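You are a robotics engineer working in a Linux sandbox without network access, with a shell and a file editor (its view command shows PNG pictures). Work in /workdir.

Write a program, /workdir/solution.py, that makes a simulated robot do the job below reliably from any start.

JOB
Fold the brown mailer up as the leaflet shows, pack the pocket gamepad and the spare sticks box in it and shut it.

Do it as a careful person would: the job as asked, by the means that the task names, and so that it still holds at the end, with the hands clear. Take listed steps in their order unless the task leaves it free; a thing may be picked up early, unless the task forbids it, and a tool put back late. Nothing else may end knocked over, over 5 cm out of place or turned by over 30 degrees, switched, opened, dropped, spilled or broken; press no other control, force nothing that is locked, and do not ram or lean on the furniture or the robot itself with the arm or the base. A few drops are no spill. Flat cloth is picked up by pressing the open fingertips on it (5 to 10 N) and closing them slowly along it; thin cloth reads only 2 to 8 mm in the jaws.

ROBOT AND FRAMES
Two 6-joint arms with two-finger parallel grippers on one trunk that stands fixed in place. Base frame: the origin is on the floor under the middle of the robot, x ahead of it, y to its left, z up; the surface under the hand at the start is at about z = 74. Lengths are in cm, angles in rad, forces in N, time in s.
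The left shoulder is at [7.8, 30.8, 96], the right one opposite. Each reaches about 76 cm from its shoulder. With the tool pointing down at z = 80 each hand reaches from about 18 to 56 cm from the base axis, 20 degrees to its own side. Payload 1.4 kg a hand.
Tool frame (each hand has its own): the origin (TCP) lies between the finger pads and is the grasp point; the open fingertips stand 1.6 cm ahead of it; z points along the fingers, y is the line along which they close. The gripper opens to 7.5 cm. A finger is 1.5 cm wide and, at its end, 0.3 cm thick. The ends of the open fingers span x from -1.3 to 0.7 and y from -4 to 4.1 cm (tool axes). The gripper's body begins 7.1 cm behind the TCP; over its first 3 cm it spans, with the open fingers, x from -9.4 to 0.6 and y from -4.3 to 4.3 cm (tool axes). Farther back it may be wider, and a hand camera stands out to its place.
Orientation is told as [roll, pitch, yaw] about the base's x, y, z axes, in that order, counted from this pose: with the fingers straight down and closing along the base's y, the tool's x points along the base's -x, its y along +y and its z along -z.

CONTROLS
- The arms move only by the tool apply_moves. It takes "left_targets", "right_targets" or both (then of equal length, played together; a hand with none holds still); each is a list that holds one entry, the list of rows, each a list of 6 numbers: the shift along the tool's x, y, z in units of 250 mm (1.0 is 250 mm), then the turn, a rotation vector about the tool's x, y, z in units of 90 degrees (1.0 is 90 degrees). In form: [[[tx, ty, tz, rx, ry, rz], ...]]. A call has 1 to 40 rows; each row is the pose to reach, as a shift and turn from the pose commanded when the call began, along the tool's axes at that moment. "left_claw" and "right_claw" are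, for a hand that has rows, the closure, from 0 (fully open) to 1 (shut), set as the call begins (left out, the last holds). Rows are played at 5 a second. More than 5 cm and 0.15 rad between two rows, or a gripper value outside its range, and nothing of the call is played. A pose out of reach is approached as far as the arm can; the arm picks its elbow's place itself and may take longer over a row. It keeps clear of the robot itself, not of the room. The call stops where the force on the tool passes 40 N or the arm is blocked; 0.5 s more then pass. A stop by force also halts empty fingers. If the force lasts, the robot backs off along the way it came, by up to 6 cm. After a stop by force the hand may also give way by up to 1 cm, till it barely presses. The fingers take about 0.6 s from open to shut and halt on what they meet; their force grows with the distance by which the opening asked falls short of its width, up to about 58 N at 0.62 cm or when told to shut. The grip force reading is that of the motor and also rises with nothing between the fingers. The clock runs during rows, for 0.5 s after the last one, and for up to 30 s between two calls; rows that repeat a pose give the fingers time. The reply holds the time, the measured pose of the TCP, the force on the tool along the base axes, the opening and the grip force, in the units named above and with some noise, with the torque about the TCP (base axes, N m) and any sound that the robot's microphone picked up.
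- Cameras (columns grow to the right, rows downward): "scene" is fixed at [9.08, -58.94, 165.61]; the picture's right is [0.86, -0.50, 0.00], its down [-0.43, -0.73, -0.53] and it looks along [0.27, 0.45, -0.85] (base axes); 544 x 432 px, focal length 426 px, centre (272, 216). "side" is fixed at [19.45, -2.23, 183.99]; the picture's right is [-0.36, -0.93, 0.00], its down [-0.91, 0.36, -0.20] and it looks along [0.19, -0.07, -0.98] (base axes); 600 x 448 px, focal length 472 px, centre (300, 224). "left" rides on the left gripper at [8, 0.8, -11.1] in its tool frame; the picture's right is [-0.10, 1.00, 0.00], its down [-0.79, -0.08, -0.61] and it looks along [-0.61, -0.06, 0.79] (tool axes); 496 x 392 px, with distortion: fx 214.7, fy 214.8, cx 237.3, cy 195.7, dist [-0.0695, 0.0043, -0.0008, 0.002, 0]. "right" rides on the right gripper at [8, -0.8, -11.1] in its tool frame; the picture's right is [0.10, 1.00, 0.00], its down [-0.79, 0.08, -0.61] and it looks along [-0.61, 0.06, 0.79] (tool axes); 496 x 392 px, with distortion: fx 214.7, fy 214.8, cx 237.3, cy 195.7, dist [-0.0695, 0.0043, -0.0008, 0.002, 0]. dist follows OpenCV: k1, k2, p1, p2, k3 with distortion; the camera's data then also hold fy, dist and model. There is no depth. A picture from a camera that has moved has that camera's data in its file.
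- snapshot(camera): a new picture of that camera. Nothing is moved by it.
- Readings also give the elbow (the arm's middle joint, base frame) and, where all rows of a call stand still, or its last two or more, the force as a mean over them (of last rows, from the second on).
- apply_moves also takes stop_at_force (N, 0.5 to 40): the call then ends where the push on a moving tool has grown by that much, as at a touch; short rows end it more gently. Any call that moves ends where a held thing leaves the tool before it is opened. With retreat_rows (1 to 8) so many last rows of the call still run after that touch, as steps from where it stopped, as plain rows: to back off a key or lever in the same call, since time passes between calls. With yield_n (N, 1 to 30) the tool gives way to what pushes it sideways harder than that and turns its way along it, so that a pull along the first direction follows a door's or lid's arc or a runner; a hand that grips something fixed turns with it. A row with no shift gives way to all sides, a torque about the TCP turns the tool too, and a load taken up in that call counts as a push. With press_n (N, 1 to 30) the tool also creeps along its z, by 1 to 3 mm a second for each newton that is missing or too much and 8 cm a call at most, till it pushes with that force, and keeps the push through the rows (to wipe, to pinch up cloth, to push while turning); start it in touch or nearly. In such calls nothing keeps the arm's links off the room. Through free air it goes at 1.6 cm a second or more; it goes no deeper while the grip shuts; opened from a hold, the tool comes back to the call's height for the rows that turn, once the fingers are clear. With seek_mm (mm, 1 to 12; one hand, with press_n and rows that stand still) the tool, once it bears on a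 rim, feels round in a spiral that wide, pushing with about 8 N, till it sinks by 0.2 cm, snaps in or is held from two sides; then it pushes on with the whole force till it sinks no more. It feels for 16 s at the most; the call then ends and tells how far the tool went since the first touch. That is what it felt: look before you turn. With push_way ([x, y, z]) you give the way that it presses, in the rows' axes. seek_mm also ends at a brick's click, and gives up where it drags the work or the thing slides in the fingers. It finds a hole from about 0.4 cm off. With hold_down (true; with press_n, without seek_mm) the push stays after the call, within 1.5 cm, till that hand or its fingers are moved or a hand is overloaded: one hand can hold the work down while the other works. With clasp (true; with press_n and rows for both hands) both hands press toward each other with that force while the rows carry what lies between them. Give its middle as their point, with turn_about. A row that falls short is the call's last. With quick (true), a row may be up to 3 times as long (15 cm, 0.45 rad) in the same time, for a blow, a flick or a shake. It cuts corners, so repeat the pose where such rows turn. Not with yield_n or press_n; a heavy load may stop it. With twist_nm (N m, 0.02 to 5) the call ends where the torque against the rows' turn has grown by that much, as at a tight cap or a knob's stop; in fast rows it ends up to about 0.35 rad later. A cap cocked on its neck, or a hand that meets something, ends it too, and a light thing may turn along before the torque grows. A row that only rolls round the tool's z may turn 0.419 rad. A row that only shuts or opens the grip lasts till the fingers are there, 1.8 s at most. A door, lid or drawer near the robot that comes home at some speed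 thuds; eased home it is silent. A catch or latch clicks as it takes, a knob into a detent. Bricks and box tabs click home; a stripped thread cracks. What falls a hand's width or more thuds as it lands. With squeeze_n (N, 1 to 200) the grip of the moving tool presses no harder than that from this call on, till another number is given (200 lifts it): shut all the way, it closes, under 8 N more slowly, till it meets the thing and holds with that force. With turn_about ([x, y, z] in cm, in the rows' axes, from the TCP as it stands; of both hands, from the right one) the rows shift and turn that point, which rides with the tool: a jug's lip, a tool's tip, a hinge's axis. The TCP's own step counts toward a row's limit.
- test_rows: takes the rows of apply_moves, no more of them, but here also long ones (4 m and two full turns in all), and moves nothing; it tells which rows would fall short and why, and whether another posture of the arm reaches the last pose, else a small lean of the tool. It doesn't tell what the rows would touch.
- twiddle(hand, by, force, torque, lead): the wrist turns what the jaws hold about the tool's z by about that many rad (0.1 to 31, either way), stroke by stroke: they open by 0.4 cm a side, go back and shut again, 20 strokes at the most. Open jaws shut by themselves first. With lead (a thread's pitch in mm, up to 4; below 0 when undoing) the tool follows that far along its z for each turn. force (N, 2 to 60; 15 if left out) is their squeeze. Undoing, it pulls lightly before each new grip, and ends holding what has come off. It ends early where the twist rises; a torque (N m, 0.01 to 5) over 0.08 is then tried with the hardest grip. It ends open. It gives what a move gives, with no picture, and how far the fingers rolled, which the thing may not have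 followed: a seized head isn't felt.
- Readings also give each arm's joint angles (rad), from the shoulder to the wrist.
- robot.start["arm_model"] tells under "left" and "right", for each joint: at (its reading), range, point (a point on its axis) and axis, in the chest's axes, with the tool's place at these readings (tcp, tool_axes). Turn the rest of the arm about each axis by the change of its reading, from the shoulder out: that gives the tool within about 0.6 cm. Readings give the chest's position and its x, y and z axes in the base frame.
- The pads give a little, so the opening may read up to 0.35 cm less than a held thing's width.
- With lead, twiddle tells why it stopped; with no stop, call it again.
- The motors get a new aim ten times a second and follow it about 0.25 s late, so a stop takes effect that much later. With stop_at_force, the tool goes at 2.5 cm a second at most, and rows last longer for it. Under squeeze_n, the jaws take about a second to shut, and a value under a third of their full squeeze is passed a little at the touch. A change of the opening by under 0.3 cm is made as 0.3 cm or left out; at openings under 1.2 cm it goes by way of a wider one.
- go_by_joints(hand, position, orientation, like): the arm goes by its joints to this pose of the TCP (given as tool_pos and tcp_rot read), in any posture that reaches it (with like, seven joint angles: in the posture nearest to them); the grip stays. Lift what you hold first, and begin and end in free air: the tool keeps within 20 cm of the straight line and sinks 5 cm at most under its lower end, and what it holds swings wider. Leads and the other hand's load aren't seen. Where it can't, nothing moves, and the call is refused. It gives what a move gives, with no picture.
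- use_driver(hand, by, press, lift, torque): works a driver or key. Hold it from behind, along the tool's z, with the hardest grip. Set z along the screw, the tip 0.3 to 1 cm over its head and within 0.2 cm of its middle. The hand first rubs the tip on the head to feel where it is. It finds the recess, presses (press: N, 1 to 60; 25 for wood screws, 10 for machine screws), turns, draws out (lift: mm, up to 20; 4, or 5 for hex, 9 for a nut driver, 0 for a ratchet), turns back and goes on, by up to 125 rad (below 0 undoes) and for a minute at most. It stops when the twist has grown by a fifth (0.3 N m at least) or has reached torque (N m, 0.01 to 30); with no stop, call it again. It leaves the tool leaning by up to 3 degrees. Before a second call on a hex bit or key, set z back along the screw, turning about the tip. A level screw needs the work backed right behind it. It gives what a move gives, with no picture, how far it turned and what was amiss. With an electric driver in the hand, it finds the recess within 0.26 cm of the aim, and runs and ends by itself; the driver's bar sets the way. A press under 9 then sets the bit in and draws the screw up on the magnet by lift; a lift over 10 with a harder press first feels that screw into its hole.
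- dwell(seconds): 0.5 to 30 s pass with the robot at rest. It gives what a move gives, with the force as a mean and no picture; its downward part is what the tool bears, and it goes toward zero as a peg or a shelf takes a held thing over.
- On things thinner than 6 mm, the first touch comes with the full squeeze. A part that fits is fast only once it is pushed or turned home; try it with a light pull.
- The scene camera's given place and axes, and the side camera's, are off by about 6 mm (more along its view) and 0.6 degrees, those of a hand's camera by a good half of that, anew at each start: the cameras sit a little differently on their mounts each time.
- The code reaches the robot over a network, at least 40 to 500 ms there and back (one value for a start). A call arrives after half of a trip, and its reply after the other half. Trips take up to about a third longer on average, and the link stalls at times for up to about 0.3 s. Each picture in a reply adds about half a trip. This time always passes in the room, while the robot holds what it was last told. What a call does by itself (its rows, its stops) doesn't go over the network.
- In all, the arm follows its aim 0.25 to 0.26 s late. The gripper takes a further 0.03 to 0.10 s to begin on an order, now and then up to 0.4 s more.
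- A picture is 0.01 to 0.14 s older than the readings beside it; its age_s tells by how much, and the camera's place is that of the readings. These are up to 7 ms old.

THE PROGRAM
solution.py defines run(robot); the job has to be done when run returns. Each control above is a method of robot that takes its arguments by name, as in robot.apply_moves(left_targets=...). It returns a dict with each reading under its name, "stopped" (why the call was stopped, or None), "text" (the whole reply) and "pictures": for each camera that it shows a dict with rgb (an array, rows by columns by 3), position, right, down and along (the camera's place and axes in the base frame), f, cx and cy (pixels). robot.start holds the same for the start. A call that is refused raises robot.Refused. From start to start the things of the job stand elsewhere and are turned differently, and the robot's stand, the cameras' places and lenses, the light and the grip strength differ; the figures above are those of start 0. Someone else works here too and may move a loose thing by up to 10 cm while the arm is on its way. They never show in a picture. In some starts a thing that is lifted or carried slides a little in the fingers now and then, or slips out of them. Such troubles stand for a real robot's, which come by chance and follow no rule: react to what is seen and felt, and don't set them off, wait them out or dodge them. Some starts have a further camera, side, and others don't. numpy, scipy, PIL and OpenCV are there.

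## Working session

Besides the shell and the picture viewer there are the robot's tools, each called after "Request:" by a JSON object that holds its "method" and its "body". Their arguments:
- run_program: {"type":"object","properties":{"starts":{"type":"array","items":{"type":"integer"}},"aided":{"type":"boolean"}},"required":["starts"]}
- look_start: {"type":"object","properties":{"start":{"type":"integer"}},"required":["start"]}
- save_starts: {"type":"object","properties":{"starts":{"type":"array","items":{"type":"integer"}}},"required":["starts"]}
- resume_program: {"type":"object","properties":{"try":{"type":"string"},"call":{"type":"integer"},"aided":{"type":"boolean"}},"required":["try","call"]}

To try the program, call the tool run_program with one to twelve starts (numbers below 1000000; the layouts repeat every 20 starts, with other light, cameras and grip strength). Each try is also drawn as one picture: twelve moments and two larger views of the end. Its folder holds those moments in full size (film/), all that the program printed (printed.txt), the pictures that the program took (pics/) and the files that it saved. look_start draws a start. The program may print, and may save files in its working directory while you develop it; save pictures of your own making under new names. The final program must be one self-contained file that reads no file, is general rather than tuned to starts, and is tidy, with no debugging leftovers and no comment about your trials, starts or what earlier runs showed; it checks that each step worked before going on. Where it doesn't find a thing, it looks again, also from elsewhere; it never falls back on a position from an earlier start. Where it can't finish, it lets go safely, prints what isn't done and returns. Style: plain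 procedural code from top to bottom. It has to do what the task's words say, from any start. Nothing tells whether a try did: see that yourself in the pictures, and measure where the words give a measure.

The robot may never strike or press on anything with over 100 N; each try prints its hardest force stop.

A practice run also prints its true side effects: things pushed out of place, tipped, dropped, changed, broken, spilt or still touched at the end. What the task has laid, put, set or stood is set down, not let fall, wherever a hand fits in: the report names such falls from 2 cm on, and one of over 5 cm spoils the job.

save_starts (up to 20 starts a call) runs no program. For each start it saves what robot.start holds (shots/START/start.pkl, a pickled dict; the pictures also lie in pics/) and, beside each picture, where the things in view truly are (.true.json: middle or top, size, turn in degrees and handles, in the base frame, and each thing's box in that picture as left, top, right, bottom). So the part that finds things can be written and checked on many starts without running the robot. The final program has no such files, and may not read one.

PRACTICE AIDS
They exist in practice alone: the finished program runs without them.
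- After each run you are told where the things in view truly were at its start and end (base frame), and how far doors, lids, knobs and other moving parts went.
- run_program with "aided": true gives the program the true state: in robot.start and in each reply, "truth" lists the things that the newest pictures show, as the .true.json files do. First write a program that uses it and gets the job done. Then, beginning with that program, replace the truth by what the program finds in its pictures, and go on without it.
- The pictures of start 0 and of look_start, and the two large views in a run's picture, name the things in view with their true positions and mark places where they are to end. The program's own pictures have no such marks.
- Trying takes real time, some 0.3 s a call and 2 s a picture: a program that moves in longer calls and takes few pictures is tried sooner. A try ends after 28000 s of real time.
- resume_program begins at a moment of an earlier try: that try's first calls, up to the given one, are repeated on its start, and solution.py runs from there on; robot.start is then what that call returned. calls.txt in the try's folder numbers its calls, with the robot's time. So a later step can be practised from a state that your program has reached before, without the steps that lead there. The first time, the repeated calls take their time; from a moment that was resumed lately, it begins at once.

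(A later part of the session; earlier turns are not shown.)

```bash
cd /workdir; cat src/job.py
```

```text
def other(hand):
    return HANDS[hand == "left"]


def shifted(w, dz=0.0, push=None, step=None):
    """The same waypoint higher up, or with another push or pace."""
    w = w + np.r_[0, 0, dz, np.zeros(8)]
    w[6:9] = w[6:9] if push is None else push
    w[9] = w[9] if step is None else step
    return w


def backed(w, distance):
    """The same waypoint, drawn back along the fingers."""
    w = shifted(w, 0, 0, 2.5)
    w[:3] -= distance * tool(w)[:3, 2]
    return w


def aside(hand, tip, yaw, lean):
    """A waypoint in the free air on a hand's side of the mailer."""
    return spot(tip, yaw, lean, step=4, side=SIDE[hand], frame=np.clip(S["box"], [34, -8, -10], [40, 8, 10]))


def beside(hand, like=None):
    """The place high beside the mailer where a hand waits, looks and turns, with the hand turned as in the waypoint like."""
    w = aside(hand, (-2, 23, 15), 0, (-8, 17))
    if like is not None:
        w[3:6] = like[3], *(0.5 * (like[4:6] + w[4:6]))
    return w


def travel(goals, claws={}):
    """Take free hands to waypoints. A hand that has far to turn does so beside the mailer."""
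    paths = {}
    for h, w in goals.items():
        now = S["goal"][h]
        paths[h] = [beside(h, now), beside(h), beside(h, w), w] if abs(now[3] - w[3]) > 35 else [w]
        paths[h] = [shifted(p, 0, 0, 4) for p in paths[h]]
        S["trim"][h] = np.zeros(3)
    move(paths, claws)


def press_on(spots, claws={}, height=5.0):
    """Come down on the card from above and then push as the waypoints say."""
    move({h: [shifted(w, height, 0, 4), shifted(w, 0.9, 0, 2.5)] for h, w in spots.items()}, claws)
    for h in spots:
        trim(h)
    move({h: [shifted(w, -0.45, 0, 0.35), w] for h, w in spots.items()})


def settled(hand):
    """The hand's goal, moved to where its fingers stand, so that they drag nothing along as the push ends."""
    return S["goal"][hand] + np.r_[0.8 * off_goal(hand)[:2], np.zeros(9)]


def lift_off(hands, height=5.0):
    move({h: [shifted(settled(h), 0, 0), shifted(settled(h), height, 0, 2.5)] for h in hands})


def let_go(hand, back=5.0, width=7.5):
    """Stop pushing, open the fingers and draw them back along their length."""
    w = settled(hand)
    if np.any(w[6:9]):
        move({hand: [shifted(w, 0, (0, 0, -2))]}, {hand: claw(opening(hand) + 0.35)})
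    move({hand: [shifted(w, 0, 0)] * 2}, {hand: claw(width)}, squeeze_n=200)
    move({hand: [backed(w, back)]})
    S["trim"][hand] = np.zeros(3)


def calibrate():
    """Find the flat blank, and learn from pictures of it in many postures where the hands and their cameras truly are."""
    for lookout in ((30, 17, 21), (36, 23, 21), (29, 13, 17), (33, 19, 19)):
        for h in sorted(HANDS, key=lambda h: SIDE[h] * S["goal"][h][1]):
            jump(h, spot(lookout, side=SIDE[h], frame=(0, 0, 0)))
        views = [dict(v, weight=0.5) for v in photos(HANDS)]
        S["box"], score = best_match(views, "card", CARD, BLANK, range(-76, 77, 4), 3)
        if score < 0.4:
            continue
        frame = np.clip(S["box"], [30, -5, -8], [34, 5, 8])
        for h in HANDS:
            jump(other(h), spot((0, 30, 17), side=-SIDE[h], frame=frame))
            for posture in [((2, 6, 12), 0, (0, 0)), ((-3, 2, 8), -50, (-16, -18)), ((0, 6, 8), -80, (-4, 25)), ((10, 3, 7), -25, (-20, 30)),
                            ((3, 12, 7), -27, (25, 15)), ((-2, 12, 6), 20, (-10, 28)), ((2, 0, 9), 70, (0, 5))]:
                jump(h, spot(*posture, side=SIDE[h], frame=frame))
                views.append(dict(photos([h])[0], weight=1.0))
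        for h in HANDS[::-1]:
            jump(h, beside(h))
        views += [dict(v, weight=0.5) for v in photos(HANDS)]
        for v in views:
            v["seen"], v["count"] = flat_fit(v, inv(eye(v)) @ flat_pose(*S["box"]))
        good = [v for v in views if v["count"] > 80]
        if all(sum(v["hand"] == h for v in good) >= 7 for h in HANDS) and fit_arms(good, S["box"]).max() < 2.5:
            S["views"] = views
            return map_table(views)
    raise GiveUp("the flat mailer wasn't found")


def look(creases=()):
    """Find the mailer's place and the angles of these creases with the free hands' cameras; from elsewhere too, if need be."""
    hands = [h for h in HANDS if h != S["holder"]]
    bent = {n for n in PANELS if S["angles"][n] or n in creases}
    loose = {"lid"} if S["angles"]["outerL"] > 70 else {"back", "floor"} if bent == {"back"} else {"back", "front"} & bent
    creases = sorted({*creases, *loose})
    S["views"] = []
    for lookout in (((-2, 23, 15), 0, (-8, 17)), ((4, 25, 17), -30, (0, 15))):
        travel({h: aside(h, *lookout) for h in hands})
        for h in hands:
            if h in S["adrift"] and not S["holder"]:
                jump(h, S["goal"][h])
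        S["views"] += photos(hands)
        if find_mailer(S["views"], creases) > 0.8:
            return
        creases = sorted({*creases, *bent})
    raise GiveUp("the mailer can't be made out")


def locate(name):
    """Where a thing lies on the table. If the last pictures don't show it, the hands look round."""
    place = find_thing(name, S["views"])
    for lookout in (((10, 26, 15), 0, (-8, 0)), ((8, 30, 12), -30, (0, -5)), ((-2, 32, 17), 0, (0, 0))):
        if place is None:
            travel({h: aside(h, *lookout) for h in HANDS})
            S["views"] = photos(HANDS)
            place = find_thing(name, S["views"])
    if place is None:
        raise GiveUp("the %s wasn't found" % name)
    return place


def grasp(hand, place):
    """The waypoint for taking a thing at (x, y, yaw): the way round that suits the arm, leaning no more than its reach needs."""
    inward = (6, 30 * SIDE[hand]) - place[:2]
    for lean in range(0, 31, 3):
        for yaw in sorted(place[2] % 180 - [0, 180], key=lambda yaw: abs(yaw + 30 * SIDE[hand])):
            w = np.r_[place[:2], TABLE + 0.45 + lean / 60, yaw, lean * inward / np.linalg.norm(inward), 0, 0, 0, 2.5, 0]
            goal = tool(shifted(w, 5))
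            if np.abs(true_pose(hand, joints_for(hand, goal)[0]) - goal).max() < 0.1:
                return w
    raise Failed("the %s hand can't reach %s" % (hand, place[:2].round()))


def holds(hand, name):
    return abs(opening(hand) - THINGS[name]["width"]) < 0.45


def take(name):
    """Pick a thing up by its long sides, once a close look shows that it lies where the hand has gone. Tells the hand."""
    place = locate(name)
    hand = HANDS[int(place[1] < S["box"][1])]
    travel({other(hand): beside(other(hand))})
    down = grasp(hand, place)
    way = [aside(hand, (4, 28, 11), SIDE[hand] * w[3], (0, 0)) for w in (S["goal"][hand], down)]
    move({hand: way + [shifted(down, 7, step=4)]}, {hand: 0}, squeeze_n=200)
    for _ in range(4):
        move({hand: [shifted(down, 4)]})
        place = find_thing(name, photos([hand]), place)
        if place is None:
            raise Failed("the %s has gone" % name)
        aimed, down = down, grasp(hand, place)
        if np.linalg.norm((down - aimed)[:2]) < 1.5 and abs(down[3] - aimed[3]) < 12:
            break
    trim(hand)
    move({hand: [shifted(down, 2.5), shifted(down, 1, step=1.0), shifted(down, step=0.5)]})
    if off_goal(hand)[2] > 0.8:
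        raise Failed("a finger came down on the %s" % name)
    move({hand: [down] * 4}, {hand: 1}, squeeze_n=15)
    if not holds(hand, name):
        raise Failed("the %s isn't in the hand" % name)
    S["taken"] = hand, name, down
    move({hand: [shifted(down, 1.5, step=1.0)]}, again=0)
    return hand


def set_down(hand, w):
    """Lower the held thing till the fingertips are at the waypoint, and let it go if it has got there."""
    name = S["taken"][1]
    move({hand: [backed(w, 1.5)]}, again=0)
    trim(hand, (1, 1, 0))
    move({hand: [shifted(w, 0, 0, 0.6), shifted(w, 0, (0, 0, -2))]}, again=0)
    if off_goal(hand)[2] > 1.2 or not holds(hand, name):
        raise Failed("the %s didn't get to its place" % name)
    S["taken"] = None
    move({hand: [shifted(w, 0, 0)] * 2}, {hand: claw(THINGS[name]["width"] + 0.6)}, squeeze_n=200)
    move({hand: [shifted(backed(w, 2.5), step=1.0), backed(w, 9)]})


def better_place(name, busy):
    """A place (x, y, yaw) nearby with more room for a thing that is in the way; None if it isn't, or there is none."""
    places = {n: locate(n) for n in THINGS}
    shapes = {n: footprint([THINGS[n]["outline"]], places[n]) for n in THINGS}
    others = (S["mat"] & ~S["free"] & ~widened(shapes[name], 3)) | shapes[[n for n in THINGS if n != name][0]]
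    here = distance_to(busy)[shapes[name]].min() - 2.2
    if here > -1:
        return None
    room = np.min([distance_to(busy) - 2.2, distance_to(others) - 2.2, distance_to(~S["mat"]) - 0.5], 0)
    side = np.sign(places[name][1] - S["box"][1])
    reach = np.linalg.norm(GRID - (6, 30 * side), axis=-1)
    toil = 0.03 * np.linalg.norm(GRID - places[name][:2], axis=-1) + 0.15 * np.maximum(abs(reach - 35) - 11, 0) + 9 * (side * GRID[..., 1] < 5)
    found = []
    for turn in range(-90, 90, 15):
        kernel = footprint([THINGS[name]["outline"]], np.array([0, 0, places[name][2] + turn]), 0, np.full(2, -7), (29, 29))
        least = cv2.erode(np.minimum(room, 0.5), np.uint8(kernel))
        cell = np.unravel_index(np.argmax(least - toil), toil.shape)
        found.append((least[cell] - toil[cell] - abs(turn) / 400, least[cell], *GRID[cell], places[name][2] + turn))
    return np.array(max(found)[2:]) if max(found)[1] > here + 0.7 else None


def park(name, busy):
    place = better_place(name, busy)
    hand = take(name)
    set_down(hand, grasp(hand, place))


def put_in(name, floor):
    """Set a thing down lengthwise in the middle of the mailer, at this height. The hand leans away from the upright lid."""
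    hand = take(name)
    down = spot((1.2, 0.7, floor + 1.0), -90, (-13, 0), side=SIDE[hand])
    way = [aside(hand, (4, 28, 9), SIDE[hand] * S["goal"][hand][3], (0, 0)), aside(hand, (-2, 25, 9), -90, (-10, 0))]
    move({hand: [shifted(S["goal"][hand], 6, 0, 2.5)] + [shifted(w, step=3) for w in way] + [backed(down, 8 - floor)]}, again=0)
    trim(hand)
    set_down(hand, down)


def packed(name, floor):
    """Whether the last pictures show a thing in the mailer."""
    place = find_thing(name, S["views"], S["box"], floor)
    return place is not None and np.all(abs(carry(inv(flat_pose(*S["box"])), (*place[:2], 0))[:2]) < (4, 7))


def slide(target, force=7.0):
    """Press a finger on each side of the mailer and draw it to (x, y, yaw). A hand that falls short draws a little harder."""
    def on(hand, frame, push=(0, 0, 0)):
        w = spot((1.0, 12.5, 0.3), step=1.5, side=SIDE[hand], frame=frame)
        w[3:9] = np.r_[-60 * SIDE[hand], 0, 8 * SIDE[hand], push]
        return w

    def way(hand, frame):
        step = (on(hand, frame + 0.1 * course) - on(hand, frame))[:2]
        return step / max(np.linalg.norm(step), 0.04)

    def tips():
        return np.array([carry(where(h), TIP)[:2] for h in HANDS])

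    travel({h: shifted(on(h, S["box"]), 7) for h in HANDS}, {h: 1 for h in HANDS})
    press_on({h: on(h, S["box"], (0, 0, -force)) for h in HANDS})
    first, start = tips(), S["box"]
    pull = dict.fromkeys(HANDS, 0.43 * force)
    for _ in range(6):
        course = target - S["box"]
        frames = np.linspace(S["box"], target, 5)
        move({h: [on(h, f, np.r_[pull[h] * way(h, f), -force]) for f in frames] for h in HANDS}, rest=1)
        turn = np.degrees(np.angle(complex(*(tips()[0] - tips()[1])) / complex(*(first[0] - first[1]))))
        S["box"] = np.r_[tips().mean(0) + rot("z", turn)[:2, :2] @ (start[:2] - first.mean(0)), start[2] + turn]
        if np.all(np.abs(S["box"] - target) < [0.5, 0.9, 1.8]):
            break
        for h in HANDS:
            short = (on(h, target) - on(h, S["box"]))[:2] @ way(h, target)
            pull[h] = min(pull[h] + np.clip(0.35 * short, -0.6, 0.45), 0.75 * force)
    move({h: [shifted(settled(h), 0, (0, 0, -force))] for h in HANDS})
    lift_off(HANDS)


def crack(hand, edge, out, top):
    """Stand one finger on the card and catch a flap's edge with the other, then tip the hand by top degrees, and the flap
    with it. edge is a place on the flap's edge, and out is 1 or -1 as that edge looks along x."""
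    foot = np.array(edge) - (7.05 * out, 0)

    def astride(tilt, width=7.45, inward=0.0, share=1.0):
        c, s = dirs(tilt)
        part = (1 - share) * width
        return spot((foot[0] + part * c * out, foot[1], 0.22 - part * s), -90, (out * tilt, 0), (-inward * out, 0, -21),
                    finger=out * (part - width / 2), side=SIDE[hand])

    def tips():
        T = inv(flat_pose(*S["box"])) @ where(hand)
        return sorted(carry(T, [TIP + [0, s * opening(hand) / 2, 0] for s in (1, -1)]) * [1, SIDE[hand], 1], key=lambda p: p[0] * out)

    tilt = 1.6
    travel({hand: shifted(astride(tilt, share=0.85), 7)}, {hand: 0})
    press_on({hand: astride(tilt, share=0.85)})
    for _ in range(3):
        inner, outer = tips()
        high = outer[2] - inner[2] + 0.26
        if abs(high) < 0.06:
            break
        tilt += 10 * high
        move({hand: [astride(tilt, share=0.85)]})
    move({hand: [astride(tilt, 7.1, 1.5, 0.85)]}, {hand: 1}, rest=3, squeeze_n=8)
    width = opening(hand)
    if width > 6.2:
        foot[0] = tips()[0][0] - S["trim"][hand][0]
        angles = np.r_[-1:3, 3.5, 5, 7, 9:top + 1:3]
        move({hand: [astride(tilt + 1.5, width, 2, 0.7)] * 2 + [astride(tilt, width, 6, 0.9)] + [astride(-a, width, 6) for a in angles]},
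             {hand: 1}, squeeze_n=10)
    let_go(hand)


def behind_flap(angle, length, depth, along=0.0, torque=0.0):
    """For a fingertip that pushes a flap up from behind, depth below its edge: its way out from the crease and its height,
    and the same two parts of its push. along is the push toward the crease that keeps the edge on the finger."""
    c, s = dirs(angle)
    if angle <= 90:
        out, up = length * c + 0.45, length * s + 0.15 - depth
    else:
        out, up = (length - depth) * c + 0.35 * s, (length - depth) * s + 0.15 - 0.15 * c
    across = torque / (length - depth * (angle > 70))
    return out, max(up, 0.35), -along * c - across * s, -along * s + across * c


def raise_back(hand, top, seconds):
    """Get a finger behind a wing of the lid and swing the back wall up to this angle, while the other hand holds the floor down."""
    def at(angle, along=0.0, torque=0.0, clear=0.0, step=2.5):
        out, up, push_out, push_up = behind_flap(angle, 16.4, 1.9, along, torque)
        far = np.clip(np.linalg.norm(spot((5.66 + out, 9.75, 0), side=SIDE[hand])[:2] - (6, 30 * SIDE[hand])) - 45, 0, 12)
        lean = np.interp(angle, [10, 100], [3, 8]) - far * np.interp(angle, [15, 38], [0, 2]), 3 + 2 * far
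        return spot((5.66 + out + clear, 9.75, up), np.interp(angle, [10, 100, 170], [80, 65, 50]), lean, (push_out, 0, push_up), step,
                    side=SIDE[hand])

    def pushing(angle, torque=20, step=2.5):
< truncated lines 323-395 >
...ip]}, {hand: claw(2.0)})
    move({hand: [grip]}, {hand: 1}, rest=3, squeeze_n=200)
    if not 0.08 < opening(hand) < 0.5:
        raise Failed("the hand hasn't got the card")
    move({hand: bearing})
    S["angles"]["back"] = 90
    S.update(holder=hand, held_by=part)
    look()


def drag(target):
    """Take the mailer by its upright lid and draw it to (x, y, yaw)."""
    hand = S["holder"] or "left"
    hold(hand, "lid")
    move({hand: [on_lid(hand), on_lid(hand, 0.5)]})
    S["box"] = target
    move({hand: [on_lid(hand, 0.5), on_lid(hand)]})
    release()


def fold_ear(hand, end):
    """Swing the ear of the back wall (end 1) or of the front wall (end -1) far in, so that it comes to rest about square."""
    def at(angle, torque=0.0, clear=0.0):
        c, s = dirs(angle)
        off = clear + np.interp(angle, [0, 30], [1.0 + 0.3 * end, 0.65])
        lean = [np.interp(angle, [0, 90, 150], v) for v in (([-8, -18, -33], [32, 34, 33]) if end > 0 else ([-8, 0, 5], [25, 25, 24]))]
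        return spot((end * (5.95 - 4.1 * s + off * c), 9.5 + 4.1 * c + off * s, 2.4), 72, lean,
                    np.array([-end * c, -s, 0]) * torque / 4.5, 2.0, side=SIDE[hand])

    start = at(-8 + 8 * end, clear=1.2)
    travel({hand: start + np.r_[rot("z", S["box"][2]) @ (0, 4 * SIDE[hand], 3), np.zeros(8)]}, {hand: 1})
    move({hand: [start]})
    trim(hand)
    move({hand: [at(0), at(20, 4)] + [at(a, 4.5) for a in (40, 60, 80, 100, 118, 135)] + [at(152, 5)]}, rest=15)
    move({hand: [at(135, 3.5), at(115, 2), at(95, 0.5), at(80, clear=0.5), at(75, clear=2.0), spot((-2, 19, 7), 72, (-5, 25), side=SIDE[hand])]})


def fold_ears(hand):
    hold(other(hand), "lid")
    for wall, end in (("back", 1), ("front", -1)):
        if S["angles"][wall + hand[0].upper()] < 70:
            fold_ear(hand, end)


def right_front(hand):
    """Tip the front wall inward, so that it comes to rest as upright as it can."""
    at = lambda x, z, push=0, step=2.5: spot((x, 8, z), 0, (-15, 10), (push, 0, 0), step, side=SIDE[hand])
    travel({hand: at(-10.5, 10)}, {hand: 1})
    move({hand: [at(-10.5, 4.5), at(-6.6, 4.5, 1.5, 1.0)]}, rest=2)
    move({hand: [at(-10, 4.5), at(-10, 10), beside(hand)]})


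def at_side(hand, y, z, lean, push=(0, 0), step=1.5, finger=0.0):
    """A waypoint for a hand that works on its side wall, with its jaws across the wall."""
    yaw, lean = turn_and_lean(rot("x", -lean) @ attitude(0, (np.interp(lean, [15, 50], [-17, -5]), 0)))
    return spot((-3.3, y, z), yaw, lean, (0, *push), step, finger, SIDE[hand])


def raise_side(hand):
    """The hand on the lid tips the mailer, so that this one gets under the side flap and raises it."""
    at = lambda *a, **k: at_side(hand, *a, **k)

    def raising(angle, width=0.0):
        c, s = dirs(angle)
        r = np.interp(angle, [0, 35, 90], [11.6, 10.0, 9.2])
        return at(9.82 + r * c, 0.3 + r * s, np.interp(angle, [40, 80], [48, 54]), (-0.8 * s, 0.8 * c), finger=-width / 2)

    holder = other(hand)
    travel({hand: at(25, 8, 40)}, {hand: 1})
    move({hand: [at(25, 4, 48, step=2.5), at(25, 2, 48)], holder: [on_lid(holder), on_lid(holder, 1)]})
    trim(hand)
    move({hand: [at(24.5, 1.2, 48), at(21.6, 1.2, 48), raising(12)]})
    move({holder: [on_lid(holder), on_lid(holder, 0, 9)], hand: [raising(16), raising(22)]})
    S["box"] = S["box"] + rot("z", S["box"][2]) @ (0, 0.6 * SIDE[holder], 0)  # it comes down a little nearer to the holding hand
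    move({hand: [raising(a) for a in (35, 50, 62)]})
    move({hand: [raising(65, 1.6)]}, {hand: claw(1.6)})
    move({hand: [raising(68, 3.2), raising(78, 3.2)]}, {hand: claw(3.2)})


def latch_side(hand, hard):
    """With the outer fingertip on the outer wall, the flat of the inner finger bends the flap over and presses the ridge hard:
    the tabs only drop into their slots once its outer crease has given. The hand then turns upright, pinches the walls over
    the ears and, with a light grip, draws the inner one down till its tabs click."""
    def at(z, lean, push=(0, 0), width=3.2, y=9.97, step=1.0):
        return at_side(hand, y, z, lean, push, step, width / 2)

    trim(hand, (1, 0, 1))
    move({hand: [at(5.7, 54, (-1.5, 0), y=11.5), at(5.0, 54, (-3, -2), step=0.5)]})
    move({hand: [at(4.3, 54, (-2, -5), step=0.4)]})
    if hard:
        move({hand: [at(3.7, 54, (-2, -9), step=0.3), at(3.3, 54, (-2, -20))]}, rest=10)
        S["pressed"] = hand
        move({hand: [at(3.3, 40, (-2, -12))]})
    move({hand: [at(3.3, 25, (-1, -5)), at(2.9, 12, (-1, -2)), at(2.8, 0, (-1, -1))]})
    move({hand: [at(2.8, 0, width=2.0)]}, {hand: claw(2.0)})
    S["clicks"] = 0
    move({hand: [at(2.8, 0, width=0.9)]}, {hand: 1}, rest=3, squeeze_n=200)
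    for squeeze, push in ((4, 0), (4, 4), (4, 7), (4, 10), (8, 13)):
        if not S["clicks"] and tip_at(hand)[2] > 1.2:
            move({hand: [at(2.8, 0, (0, -push), 0.9)]}, {hand: 1}, rest=2, squeeze_n=squeeze)
    S["goal"][hand][2] += min(off_goal(hand)[2], 0)
    let_go(hand, 7, 3.0)


def fold_side(hand):
    outer = S["angles"]["outer" + hand[0].upper()]
    hold(other(hand), "lid")
    if outer > 25:
        travel({hand: at_side(hand, 17, 4.4, 54, finger=1.6)}, {hand: claw(3.2)})
        move({hand: [at_side(hand, 13, 4.6, 54, finger=1.6)]})
    else:
        if S["angles"]["outer" + other(hand)[0].upper()] < 25:
            right_front(hand)
        raise_side(hand)
    latch_side(hand, S["pressed"] != hand or outer > 78)
    S["clicks"] += outer > 78  # a wall that stood already and has been pressed home again may have nothing left to click


def latched(hand):
    return S["angles"]["outer" + hand[0].upper()] > 78 and S["clicks"]


def on_flap(hand, lid, crease, turn, reach, lean, push=(0, 0, 0), step=2.0):
    """A waypoint for holding one of the lid's flaps, in the lid's own axes: crease is a point of the flap's crease, turn the
    flap's rotation about it, and reach the way from there to the fingertips. lid is the lid's angle."""
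    R = rot("y", -lid)
    yaw, lean = turn_and_lean(R @ turn @ attitude(-90, (0, lean)))
    return spot([5.66, 0, 6.44] + R @ (crease + turn @ reach), yaw, lean, R @ push, step, side=SIDE[hand])


def fold_wing(hand):
    """Take a wing by its faces and turn it about its crease. Then, with one finger behind the lid, the other presses it nearly
    flat: it springs back to about square."""
    held = lambda angle: on_flap(hand, -6, (0, 8.67, 6.6), rot("z", angle), (0, 2.9, 0), 55)
    at = lambda x, y: on_flap(hand, -4, (x, y, 6.6), np.eye(3), (0, 0, 0), 60, step=1.2)
    hold(other(hand), "front")
    if S["angles"]["wing" + hand[0].upper()] < 35:
        travel({hand: backed(held(0), 6)}, {hand: claw(5)})
        trim(hand)
        move({hand: [held(0)]})
        move({hand: [held(0)] * 3}, {hand: 1}, squeeze_n=200)
        move({hand: [held(a) for a in np.linspace(0, 126, 13)[1:]]}, rest=2)
        move({hand: [held(a) for a in (114, 102, 90, 78)]})
        let_go(hand, 6, 2.5)
        move({hand: [backed(held(a), 7) for a in (50, 25)]})
    travel({hand: backed(at(-1.3, 11.5), 3)}, {hand: claw(5)})
    move({hand: [at(-1.3, 11.5)]})
    trim(hand)
    move({hand: [at(-1.3, 7.2)]})
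    move({hand: [at(-1.6, 6.0)]}, {hand: claw(3.5)})
    move({hand: [at(-0.45, 4.8)]}, {hand: claw(1.2)}, rest=8)
    move({hand: [at(-1.3, 7.2)]}, {hand: claw(4.4)})
    move({hand: [at(-1.3, 11), backed(at(-1.3, 11), 4)]})


def fold_tuck(hand):
    """Take the tuck by its faces and bend it over; the lid leans back with that."""
    at = lambda lid, angle, push=0: on_flap(hand, lid, (0, 1.5, 11), rot("y", -angle), (0, 0, 2.3), 22, (push, 0, -push))
    hold(other(hand), "front")
    travel({hand: spot((7.6, 13, 20.3), -90, (-4, 22), side=SIDE[hand])}, {hand: 0})
    trim(hand)
    move({hand: [shifted(at(-11, 15), 0.7), at(-11, 15)]})
    move({hand: [at(-11, 15, 0.5)] * 3}, {hand: 1}, squeeze_n=200)
    move({hand: [at(-16, 29, 1.3), at(-21, 43, 2), at(-26, 58, 2.3)]})
    move({hand: [at(-31, 74, 2.3), at(-35, 90, 2.5), at(-39, 103, 2.5), at(-43, 115, 2.5)]}, rest=2)
    move({hand: [at(-37, 98, 1.5), at(-31, 81, 0.7), at(-25, 64)]})
    let_go(hand, 6, 3.5)
    move({hand: [spot((4, 14, 22), -90, (-15, 10), side=SIDE[hand])]})


def shut_lid(hand):
    """Take the lid and the tuck between the fingers like a roof, squeeze it till the tuck will pass the front wall, and turn
    it about the lid's crease. The finger on the lid then presses it home."""
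    def at(lid, tuck, lean, width, inward=0.0, step=1.2):
        tip = rot("y", -lid) @ ([0, 0, 11] + rot("y", -tuck) @ [0.15, 0, 3.6])
        way = tip / np.linalg.norm(tip)
        return spot([5.66, 3.5, 6.44] + tip + rot("y", lean) @ [width / 2, 0, 0], -90, (lean, 0),
                    -inward * way + 0.8 * (lid > -10) * rot("y", -90) @ way, step, side=SIDE[hand])

    def on_top(lid, lean, width, force):
        tip = rot("y", -lid) @ [0.15, 0, 7.5]
        return spot([5.66, 3.5, 6.44] + tip - rot("y", lean) @ [width / 2, 0, 0], -90, (lean, 0),
                    rot("y", -lid) @ [-force, 0, 0], 1.2, side=SIDE[hand])

    hold(other(hand), "front")
    travel({hand: spot((5, 14, 22), -90, (-15, 10), side=SIDE[hand])}, {hand: claw(4.8)})
    move({hand: [shifted(at(-19, 60, -18, 4.8, step=3), 2)]})
    trim(hand)
    move({hand: [at(-19, 60, -18, 4.8), at(-6, 74, -5, 4.8, 1.0), at(8, 88, 6, 4.8, 2.2)]})
    move({hand: [at(17, 101, 9, 4.8, 3.2), at(24, 107, 9, 4.8, 3.5)]})
    trim(hand)
    move({hand: [at(24, 112, 9, 4.0, 2.5)]}, {hand: claw(4.0)})
    release()
    for lid in (38, 50, 60, 69):
        trim(hand)
        move({hand: [at(lid, 112, 33 - lid, 4.0, 0.6)]})
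    move({hand: [on_top(71, -12, 4.7, 2.5)]}, {hand: claw(4.7)})
    move({hand: [on_top(78, 3, 5.8, 3), on_top(91, 12, 5.8, 5), on_top(92, 12, 5.8, 9)]}, {hand: claw(5.8)}, rest=8)
    lift_off([hand])


def withdraw():
    """Put back what is being carried, let go of the card, and take the hands back beside the mailer, the holding one last."""
    for h in sorted(HANDS, key=lambda h: h == S["holder"]):
        with contextlib.suppress(Failed, S["robot"].Refused):
            if S["taken"] and S["taken"][0] == h and holds(*S["taken"][:2]):
                down = S["taken"][2]
                way = [aside(h, (x, 27, 9), SIDE[h] * w[3], (0, 0)) for x, w in ((-2, S["goal"][h]), (4, down))]
                move({h: [shifted(S["goal"][h], TABLE + 9 - S["goal"][h][2]), *way, shifted(down, 7)]}, again=0)
                set_down(h, down)
        with contextlib.suppress(Failed, S["robot"].Refused):
            if h == S["holder"]:
                release()
        with contextlib.suppress(Failed, S["robot"].Refused):
            if np.linalg.norm((S["goal"][h] - beside(h))[:3]) > 3:
                let_go(h, 7, opening(h) + 1.5)
                travel({h: beside(h)})
        with contextlib.suppress(Failed, S["robot"].Refused):
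            jump(h, beside(h))
    S["taken"] = None


def repeat(what, done, step, *args, rests={}):
    """Do a step and look at the outcome till done tells that it has worked. rests are the angles that it should leave."""
    for _ in range(6):
        if done():
            return
        if S["place"] is not None and np.any(abs(S["box"] - S["place"]) > [1.7, 3.0, 6.0]):
            bring_to(S["place"])
        try:
            step(*args)
            S["angles"].update(rests)
        except (Failed, S["robot"].Refused) as why:
            print("%s: %s; trying again" % (what, why))
            withdraw()
        look(rests)
    if not done():
        raise GiveUp("couldn't " + what)


def fold(what, rests, slack, step, *args):
    """Repeat a step till these creases are seen to rest no more than slack short of their angles."""
    repeat(what, lambda: all(S["angles"][n] > angle - slack for n, angle in rests.items()), step, *args, rests=rests)


def bring_to(place):
    """Bring the mailer to (x, y, yaw); from now on it is brought back there whenever it has strayed."""
    S["place"] = None
    repeat("bring the mailer within reach", lambda: np.all(abs(S["box"] - place) < [0.9, 1.6, 3.2]),
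           slide if S["angles"]["back"] < 60 else drag, place)
    S["place"] = place


def choose_places():
    """Where the blank should lie while its lid is raised, where it is folded, and the part of the table that this needs."""
    def area(x0, x1, y):
        return [(x0, -y), (x1, -y), (x1, y), (x0, y)]

    y = np.clip(0.6 * GRID[S["mat"]][:, 1].mean() - 1, -5, 5)
    farthest = max(27.5, GRID[S["mat"]][:, 0].min() + 2)
    room = [x for x in np.arange(27, farthest + 0.1, 0.5) if S["table"][footprint([PANELS["tuck"][3]], np.array([x, y, 0]))].all()]
    near, work = np.array([max(room, default=27), y, 0]), np.array([38.0, y, 0])
    busy = footprint([area(-6, 6, 23.5), area(-6, 0, 28), area(-10, 12, 17)], work) | footprint([area(20, 25, 13)], near)
    for t in np.linspace(0, 1, 12):
        busy |= footprint(BLANK, S["box"] + t * (near - S["box"])) | footprint([area(-6, 6, 23.5)], near + t * (work - near))
    return near, work, busy


def do_job():
    calibrate()
    near, work, busy = choose_places()
    for name in THINGS:
        repeat("move the %s out of the way" % name, lambda: better_place(name, busy) is None, park, name, busy)

    lead = HANDS[int(work[1] < 0)]
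    bring_to(near)
    fold("lift the back wall", dict(back=9.5), 4, crack, lead, (11.62, 11.3), 1, 33)
    fold("raise the lid", dict(back=43), 12, raise_back, lead, 100, 1)
    bring_to(work)
    fold("lift the front wall", dict(front=25), 5, crack, lead, (-11.95, 5), -1, 42)
    fold("fold the front wall up", dict(front=84), 8, raise_front, lead)
    fold("fold the back wall up", dict(back=80), 8, raise_back, lead, 147, 10)
    for hand, k in (("right", "R"), ("left", "L")):
        fold("fold the %s ears in" % hand, {"back" + k: 87, "front" + k: 87}, 17, fold_ears, hand)
    for hand, k in (("left", "L"), ("right", "R")):
        S["clicks"] = 0
        repeat("latch the %s side wall" % hand, lambda: latched(hand), fold_side, hand,
               rests=dict.fromkeys(("front", "outer" + k, "top" + k, "inner" + k), 90))

    repeat("let go of the lid", lambda: not S["holder"], release)
    S["loaded"], floor = True, CARD
    for name, thing in THINGS.items():
        repeat("pack the " + name, lambda: packed(name, floor), put_in, name, floor)
        floor += thing["height"]

    S["place"] = None
    lead = HANDS[int(S["box"][1] < 0)]
    for hand in (other(lead), lead):
        fold("fold the lid's %s wing" % hand, {"wing" + hand[0].upper(): 92}, 14, fold_wing, hand)
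    fold("fold the tuck", dict(tuck=59, lid=-17), 20, fold_tuck, lead)
    fold("shut the lid", dict(lid=91, tuck=90), 6, shut_lid, lead)


def run(robot):
    begin(robot)
    try:
        do_job()
        print("The mailer is folded, packed and shut.")
    except (GiveUp, Failed, robot.Refused) as why:
        withdraw()
        print("The job isn't done:", why)
```

```bash
cd /workdir; sed -n 318,400p src/job.py; cat src/model.py
```

```text
        lean = np.interp(angle, [10, 100], [3, 8]) - far * np.interp(angle, [15, 38], [0, 2]), 3 + 2 * far
        return spot((5.66 + out + clear, 9.75, up), np.interp(angle, [10, 100, 170], [80, 65, 50]), lean, (push_out, 0, push_up), step,
                    side=SIDE[hand])

    def pushing(angle, torque=20, step=2.5):
        return at(angle, np.interp(angle, [20, 45, 60, 90], [3.5, 2.2, 1.5, 0]), torque, step=step)

    holder, start, rest = other(hand), S["angles"]["back"] - 0.5, 0.6 * top - 12
    hold = (spot((0, 10.7, 0.3), 70, (4, 25), (0, 0, -15), side=SIDE[holder]) if top < 120 else
            spot((0, 18, 0.3), -90, (0, 38), (0, 0, -18), side=SIDE[holder]))
    travel({holder: shifted(hold, 9), hand: spot((4, 20, 17), 75, side=SIDE[hand])}, {holder: 1, hand: 1})
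    press_on({holder: hold})
    move({hand: [shifted(at(start, clear=1.3), 5.5), shifted(at(start, clear=1.3), 3, step=0.9)]})
    trim(hand)
    move({hand: [at(start, clear=1.3, step=1.0), at(start, step=0.6)]})
    move({hand: [pushing(start, 0), pushing(start + 5, step=0.6), pushing(start + 12, step=1.2)]})
    move({hand: [pushing(a) for a in np.linspace(start + 12, top, int((top - start) / 9))[1:]]})
    S["reply"] = S["robot"].dwell(seconds=seconds)
    easing = [at(a, 0, 20 * (a - rest) / (top - rest)) for a in np.linspace(top, rest, 8)[1:]]
    move({hand: easing + [at(rest, clear=1.0), shifted(at(rest, clear=1.0), 5)]})
    lift_off([holder])


def raise_front(hand):
    """Get a finger behind the front wall and bend it far over, while the other hand holds the floor down."""
    def at(angle, along=0.0, torque=0.0, clear=0.0, step=2.0):
        out, up, push_out, push_up = behind_flap(angle, 6.3, 1.8, along, torque)
        return spot((-5.86 - out - clear, 2.6, up + 0.3), -90, (0, 32), (-push_out, 0, push_up), step, side=SIDE[hand])

    holder, start = other(hand), S["angles"]["front"] - 1
    clear = {h: spot((x, 15, 10), -90, (0, 30), side=SIDE[h]) for h, x in ((holder, 0), (hand, -8))}
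    travel(clear, {holder: 1, hand: 1})
    press_on({holder: spot((2.5, 4, 0.3), -90, (-3, 38), (0, 0, -16), side=SIDE[holder])})
    move({hand: [shifted(at(start, clear=1.0), 6), shifted(at(start, clear=1.0), 1.5)]})
    trim(hand)
    move({hand: [at(start, clear=1.0, step=0.7), at(start, step=0.5)]})
    course = [(22, 3.5, 6, 0.5), (35, 3, 12, 0.7), (50, 1.8, 18, 0.8), *[(a, 0, 19, 1.2) for a in (70, 90, 110, 125)], (142, 0, 24, 1.2)]
    move({hand: [at(start, 3.5 * (start < 45))] + [at(a, along, torque, step=step) for a, along, torque, step in course if a > start]})
    move({hand: [at(152, 0, 48, step=1.2)]}, rest=15)
    move({hand: [at(145, 0, 22), at(125, 0, 11), at(105, 0, 4), at(88), at(80, clear=1.0), shifted(at(80, clear=1.0), 6)]})
    lift_off([holder], 9)
    travel(clear)


def on_lid(hand, lift=0.0, force=0.0, tilt=0.0):
    """A waypoint for holding the edge of the lid, which leans back by tilt."""
    R = rot("y", tilt)
    yaw, lean = turn_and_lean(R @ attitude(-90, (-1, 55 + 5 * lift)))
    return spot(R @ (0, 7.8 + lift, 11.5 + 1.5 * lift) + (5.5, 0, 0), yaw, lean, R @ (0, 0, -force), 1.0, side=SIDE[hand])


def release():
    """The hand that holds the mailer lets go."""
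    hand, S["holder"] = S["holder"], None
    if hand:
        move({hand: [shifted(settled(hand), 0, 0)]})
        let_go(hand, *{"lid": (10, 7.5), "front": (7, 2.2)}[S["held_by"]])
        travel({hand: beside(hand, S["goal"][hand])})


def hold(hand, part):
    """Keep the mailer in place with this hand, by the edge of its upright lid or of its front wall."""
    if (S["holder"], S["held_by"]) == (hand, part):
        return
    if S["holder"]:
        release()
        look()
    if part == "lid":
        tilt = np.clip(90 - S["angles"]["back"] - S["angles"]["lid"] / 2, 0, 12)
        grip, width, way_in = on_lid(hand, tilt=tilt), 7.5, 10
        bearing = [on_lid(hand, 0, 5, tilt), shifted(on_lid(hand, 0, 5), step=0.5)]
    else:
        grip, width, way_in = spot((-5.7, 5.3, 5.1), -90, (-3, 53), side=SIDE[hand]), 3.5, 7
        bearing = [shifted(grip, 0, (0, 0, -8))]
    travel({hand: backed(grip, way_in)}, {hand: claw(width)})
    move({hand: [shifted(grip, step=2.0)]})
    trim(hand)
    move({hand: [grip]}, {hand: claw(2.0)})
    move({hand: [grip]}, {hand: 1}, rest=3, squeeze_n=200)
    if not 0.08 < opening(hand) < 0.5:
        raise Failed("the hand hasn't got the card")
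    move({hand: bearing})
    S["angles"]["back"] = 90


# The mailer's own frame: origin under the middle of its floor, x toward the lid, y to the left, z up.
CARD = 0.3


def prism(outline, low, high):
    return np.array([(x, y, z) for x, y in outline for z in (low, high)])


def make_panels():
    """name: (parent, a point on the crease, the way out from the crease, outline in the flat blank). The floor and the back
    wall both turn about their crease on the table, as the blank may rest on either."""
    P = {"floor": ("table", (5.66, 0), (-1, 0), [(-5.66, -9.82), (5.66, -9.82), (5.66, 9.82), (-5.66, 9.82)])}
    for n, parent, e in (("front", "floor", -1), ("back", "table", 1)):
        P[n] = (parent, (5.66 * e, 0), (e, 0), [(5.66 * e, -9.5), (11.95 * e, -9.5), (11.95 * e, 9.5), (5.66 * e, 9.5)])
    P["lid"] = ("back", (11.95, 0), (1, 0), [(11.95, -8.67), (22.95, -8.67), (22.95, 8.67), (11.95, 8.67)])
    half = [(22.95, 8.2), (26.5, 8.2), (27.55, 7.92), (28.32, 7.15), (28.6, 6.1)]
    P["tuck"] = ("lid", (22.95, 0), (1, 0), half + [(x, -y) for x, y in half[::-1]])
    for n, s in (("L", 1), ("R", -1)):
        for wall, e in (("front", -1), ("back", 1)):
            ear = [(6.0, 9.5), (6.0, 14.3), (6.4, 14.7), (10.1, 14.7), (11.5, 12.3), (11.7, 9.5)]
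            P[wall + n] = (wall, (0, 9.5 * s), (0, s), [(x * e, y * s) for x, y in ear])
        for kind, parent, y0, y1, x0, x1 in (("outer", "floor", 9.82, 16.13, 5.8, 5.8), ("top", "outer" + n, 16.13, 16.8, 5.4, 5.35),
                                             ("inner", "top" + n, 16.8, 22.9, 5.35, 5.05)):
            P[kind + n] = (parent, (0, y0 * s), (0, s), [(-x0, y0 * s), (-x1, y1 * s), (x1, y1 * s), (x0, y0 * s)])
        wing = [(12.25, 8.67), (12.45, 9.6), (12.9, 10.6), (14.3, 12.25), (16.9, 14.1), (20.3, 14.1), (22.2, 8.67)]
        P["wing" + n] = ("lid", (0, 8.67 * s), (0, s), [(x, y * s) for x, y in wing])
    return P


PANELS = make_panels()
BLANK = [p[3] for p in PANELS.values()]


def frames(angles):
    """Where each panel of the flat blank goes with the creases at these angles (degrees)."""
    F = {"table": np.eye(4)}
    for n, (parent, at, out, _) in PANELS.items():
        R = expm(np.array([out[1], -out[0], 0.0]) * np.radians(angles.get(n, 0.0)))
        p = np.array([at[0], at[1], CARD / 2])
        F[n] = F[parent] @ pose(p - R @ p, R)
    return F


def make_edges(gap=0.6):
    """Points along the flat blank's cut edges, each with the way out of the card there."""
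    rows = []
    for n, (_, _, _, outline) in PANELS.items():
        pts = np.array(outline, float)
        lines = [(a, b, pts.mean(0), 1) for a, b in zip(pts[:-1], pts[1:])]
        if n == "floor":
            lines = [(np.array([1.9 * e, y * s]), np.array([4.05 * e, y * s]), np.array([3 * e, 9.17 * s]), -1)
                     for e in (1, -1) for s in (1, -1) for y in (8.93,)]
        elif n in ("back", "lid") or n[:3] == "top":
            lines = []
        elif n == "front":
            arc = [np.array([-11.95 + 1.1 * np.cos(a), 1.1 * np.sin(a)]) for a in np.radians([-75, -37, 0, 37, 75])]
            lines = [(np.array([-11.95, 1.3 * s]), np.array([-11.95, 9.4 * s]), pts.mean(0), 1) for s in (1, -1)]
            lines += [(a, b, np.array([-11.95, 0]), -1) for a, b in zip(arc[:-1], arc[1:])]
        elif n[:5] == "outer":
            lines = [lines[0], lines[2]]
        elif n[:5] == "inner":
            y = pts[1, 1]
            lines = [lines[0], lines[2]] + [(np.array([a, y]), np.array([b, y]), pts.mean(0), 1) for a, b in ((-5, -4.2), (-1.7, 1.7), (4.2, 5))]
        for a, b, middle, sign in lines:
            count = max(1, int(round(np.linalg.norm(b - a) / gap)))
            out = np.array([b[1] - a[1], a[0] - b[0]]) / np.linalg.norm(b - a)
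            out *= sign * np.sign(out @ (a - middle))
            rows += [[*(a + (b - a) * (i + 0.5) / count), *out] for i in range(count)]
    return np.array(rows)


EDGES = make_edges()
ROUND = [(3.5 + 2.5 * np.cos(a), 2.5 * np.sin(a)) for a in np.radians(range(-90, 91, 30))]
THINGS = {"gamepad": dict(outline=ROUND + [(-x, -y) for x, y in ROUND], width=5.0, height=1.7),
          "sticks box": dict(outline=[(3.5, 2.25), (-3.5, 2.25), (-3.5, -2.25), (3.5, -2.25)], width=4.5, height=2.0)}
LOAD = prism([(x, y) for x in (-2.5, 4.5) for y in (-7, 7)], 1.0, 4.3)  # where they lie in the mailer
```

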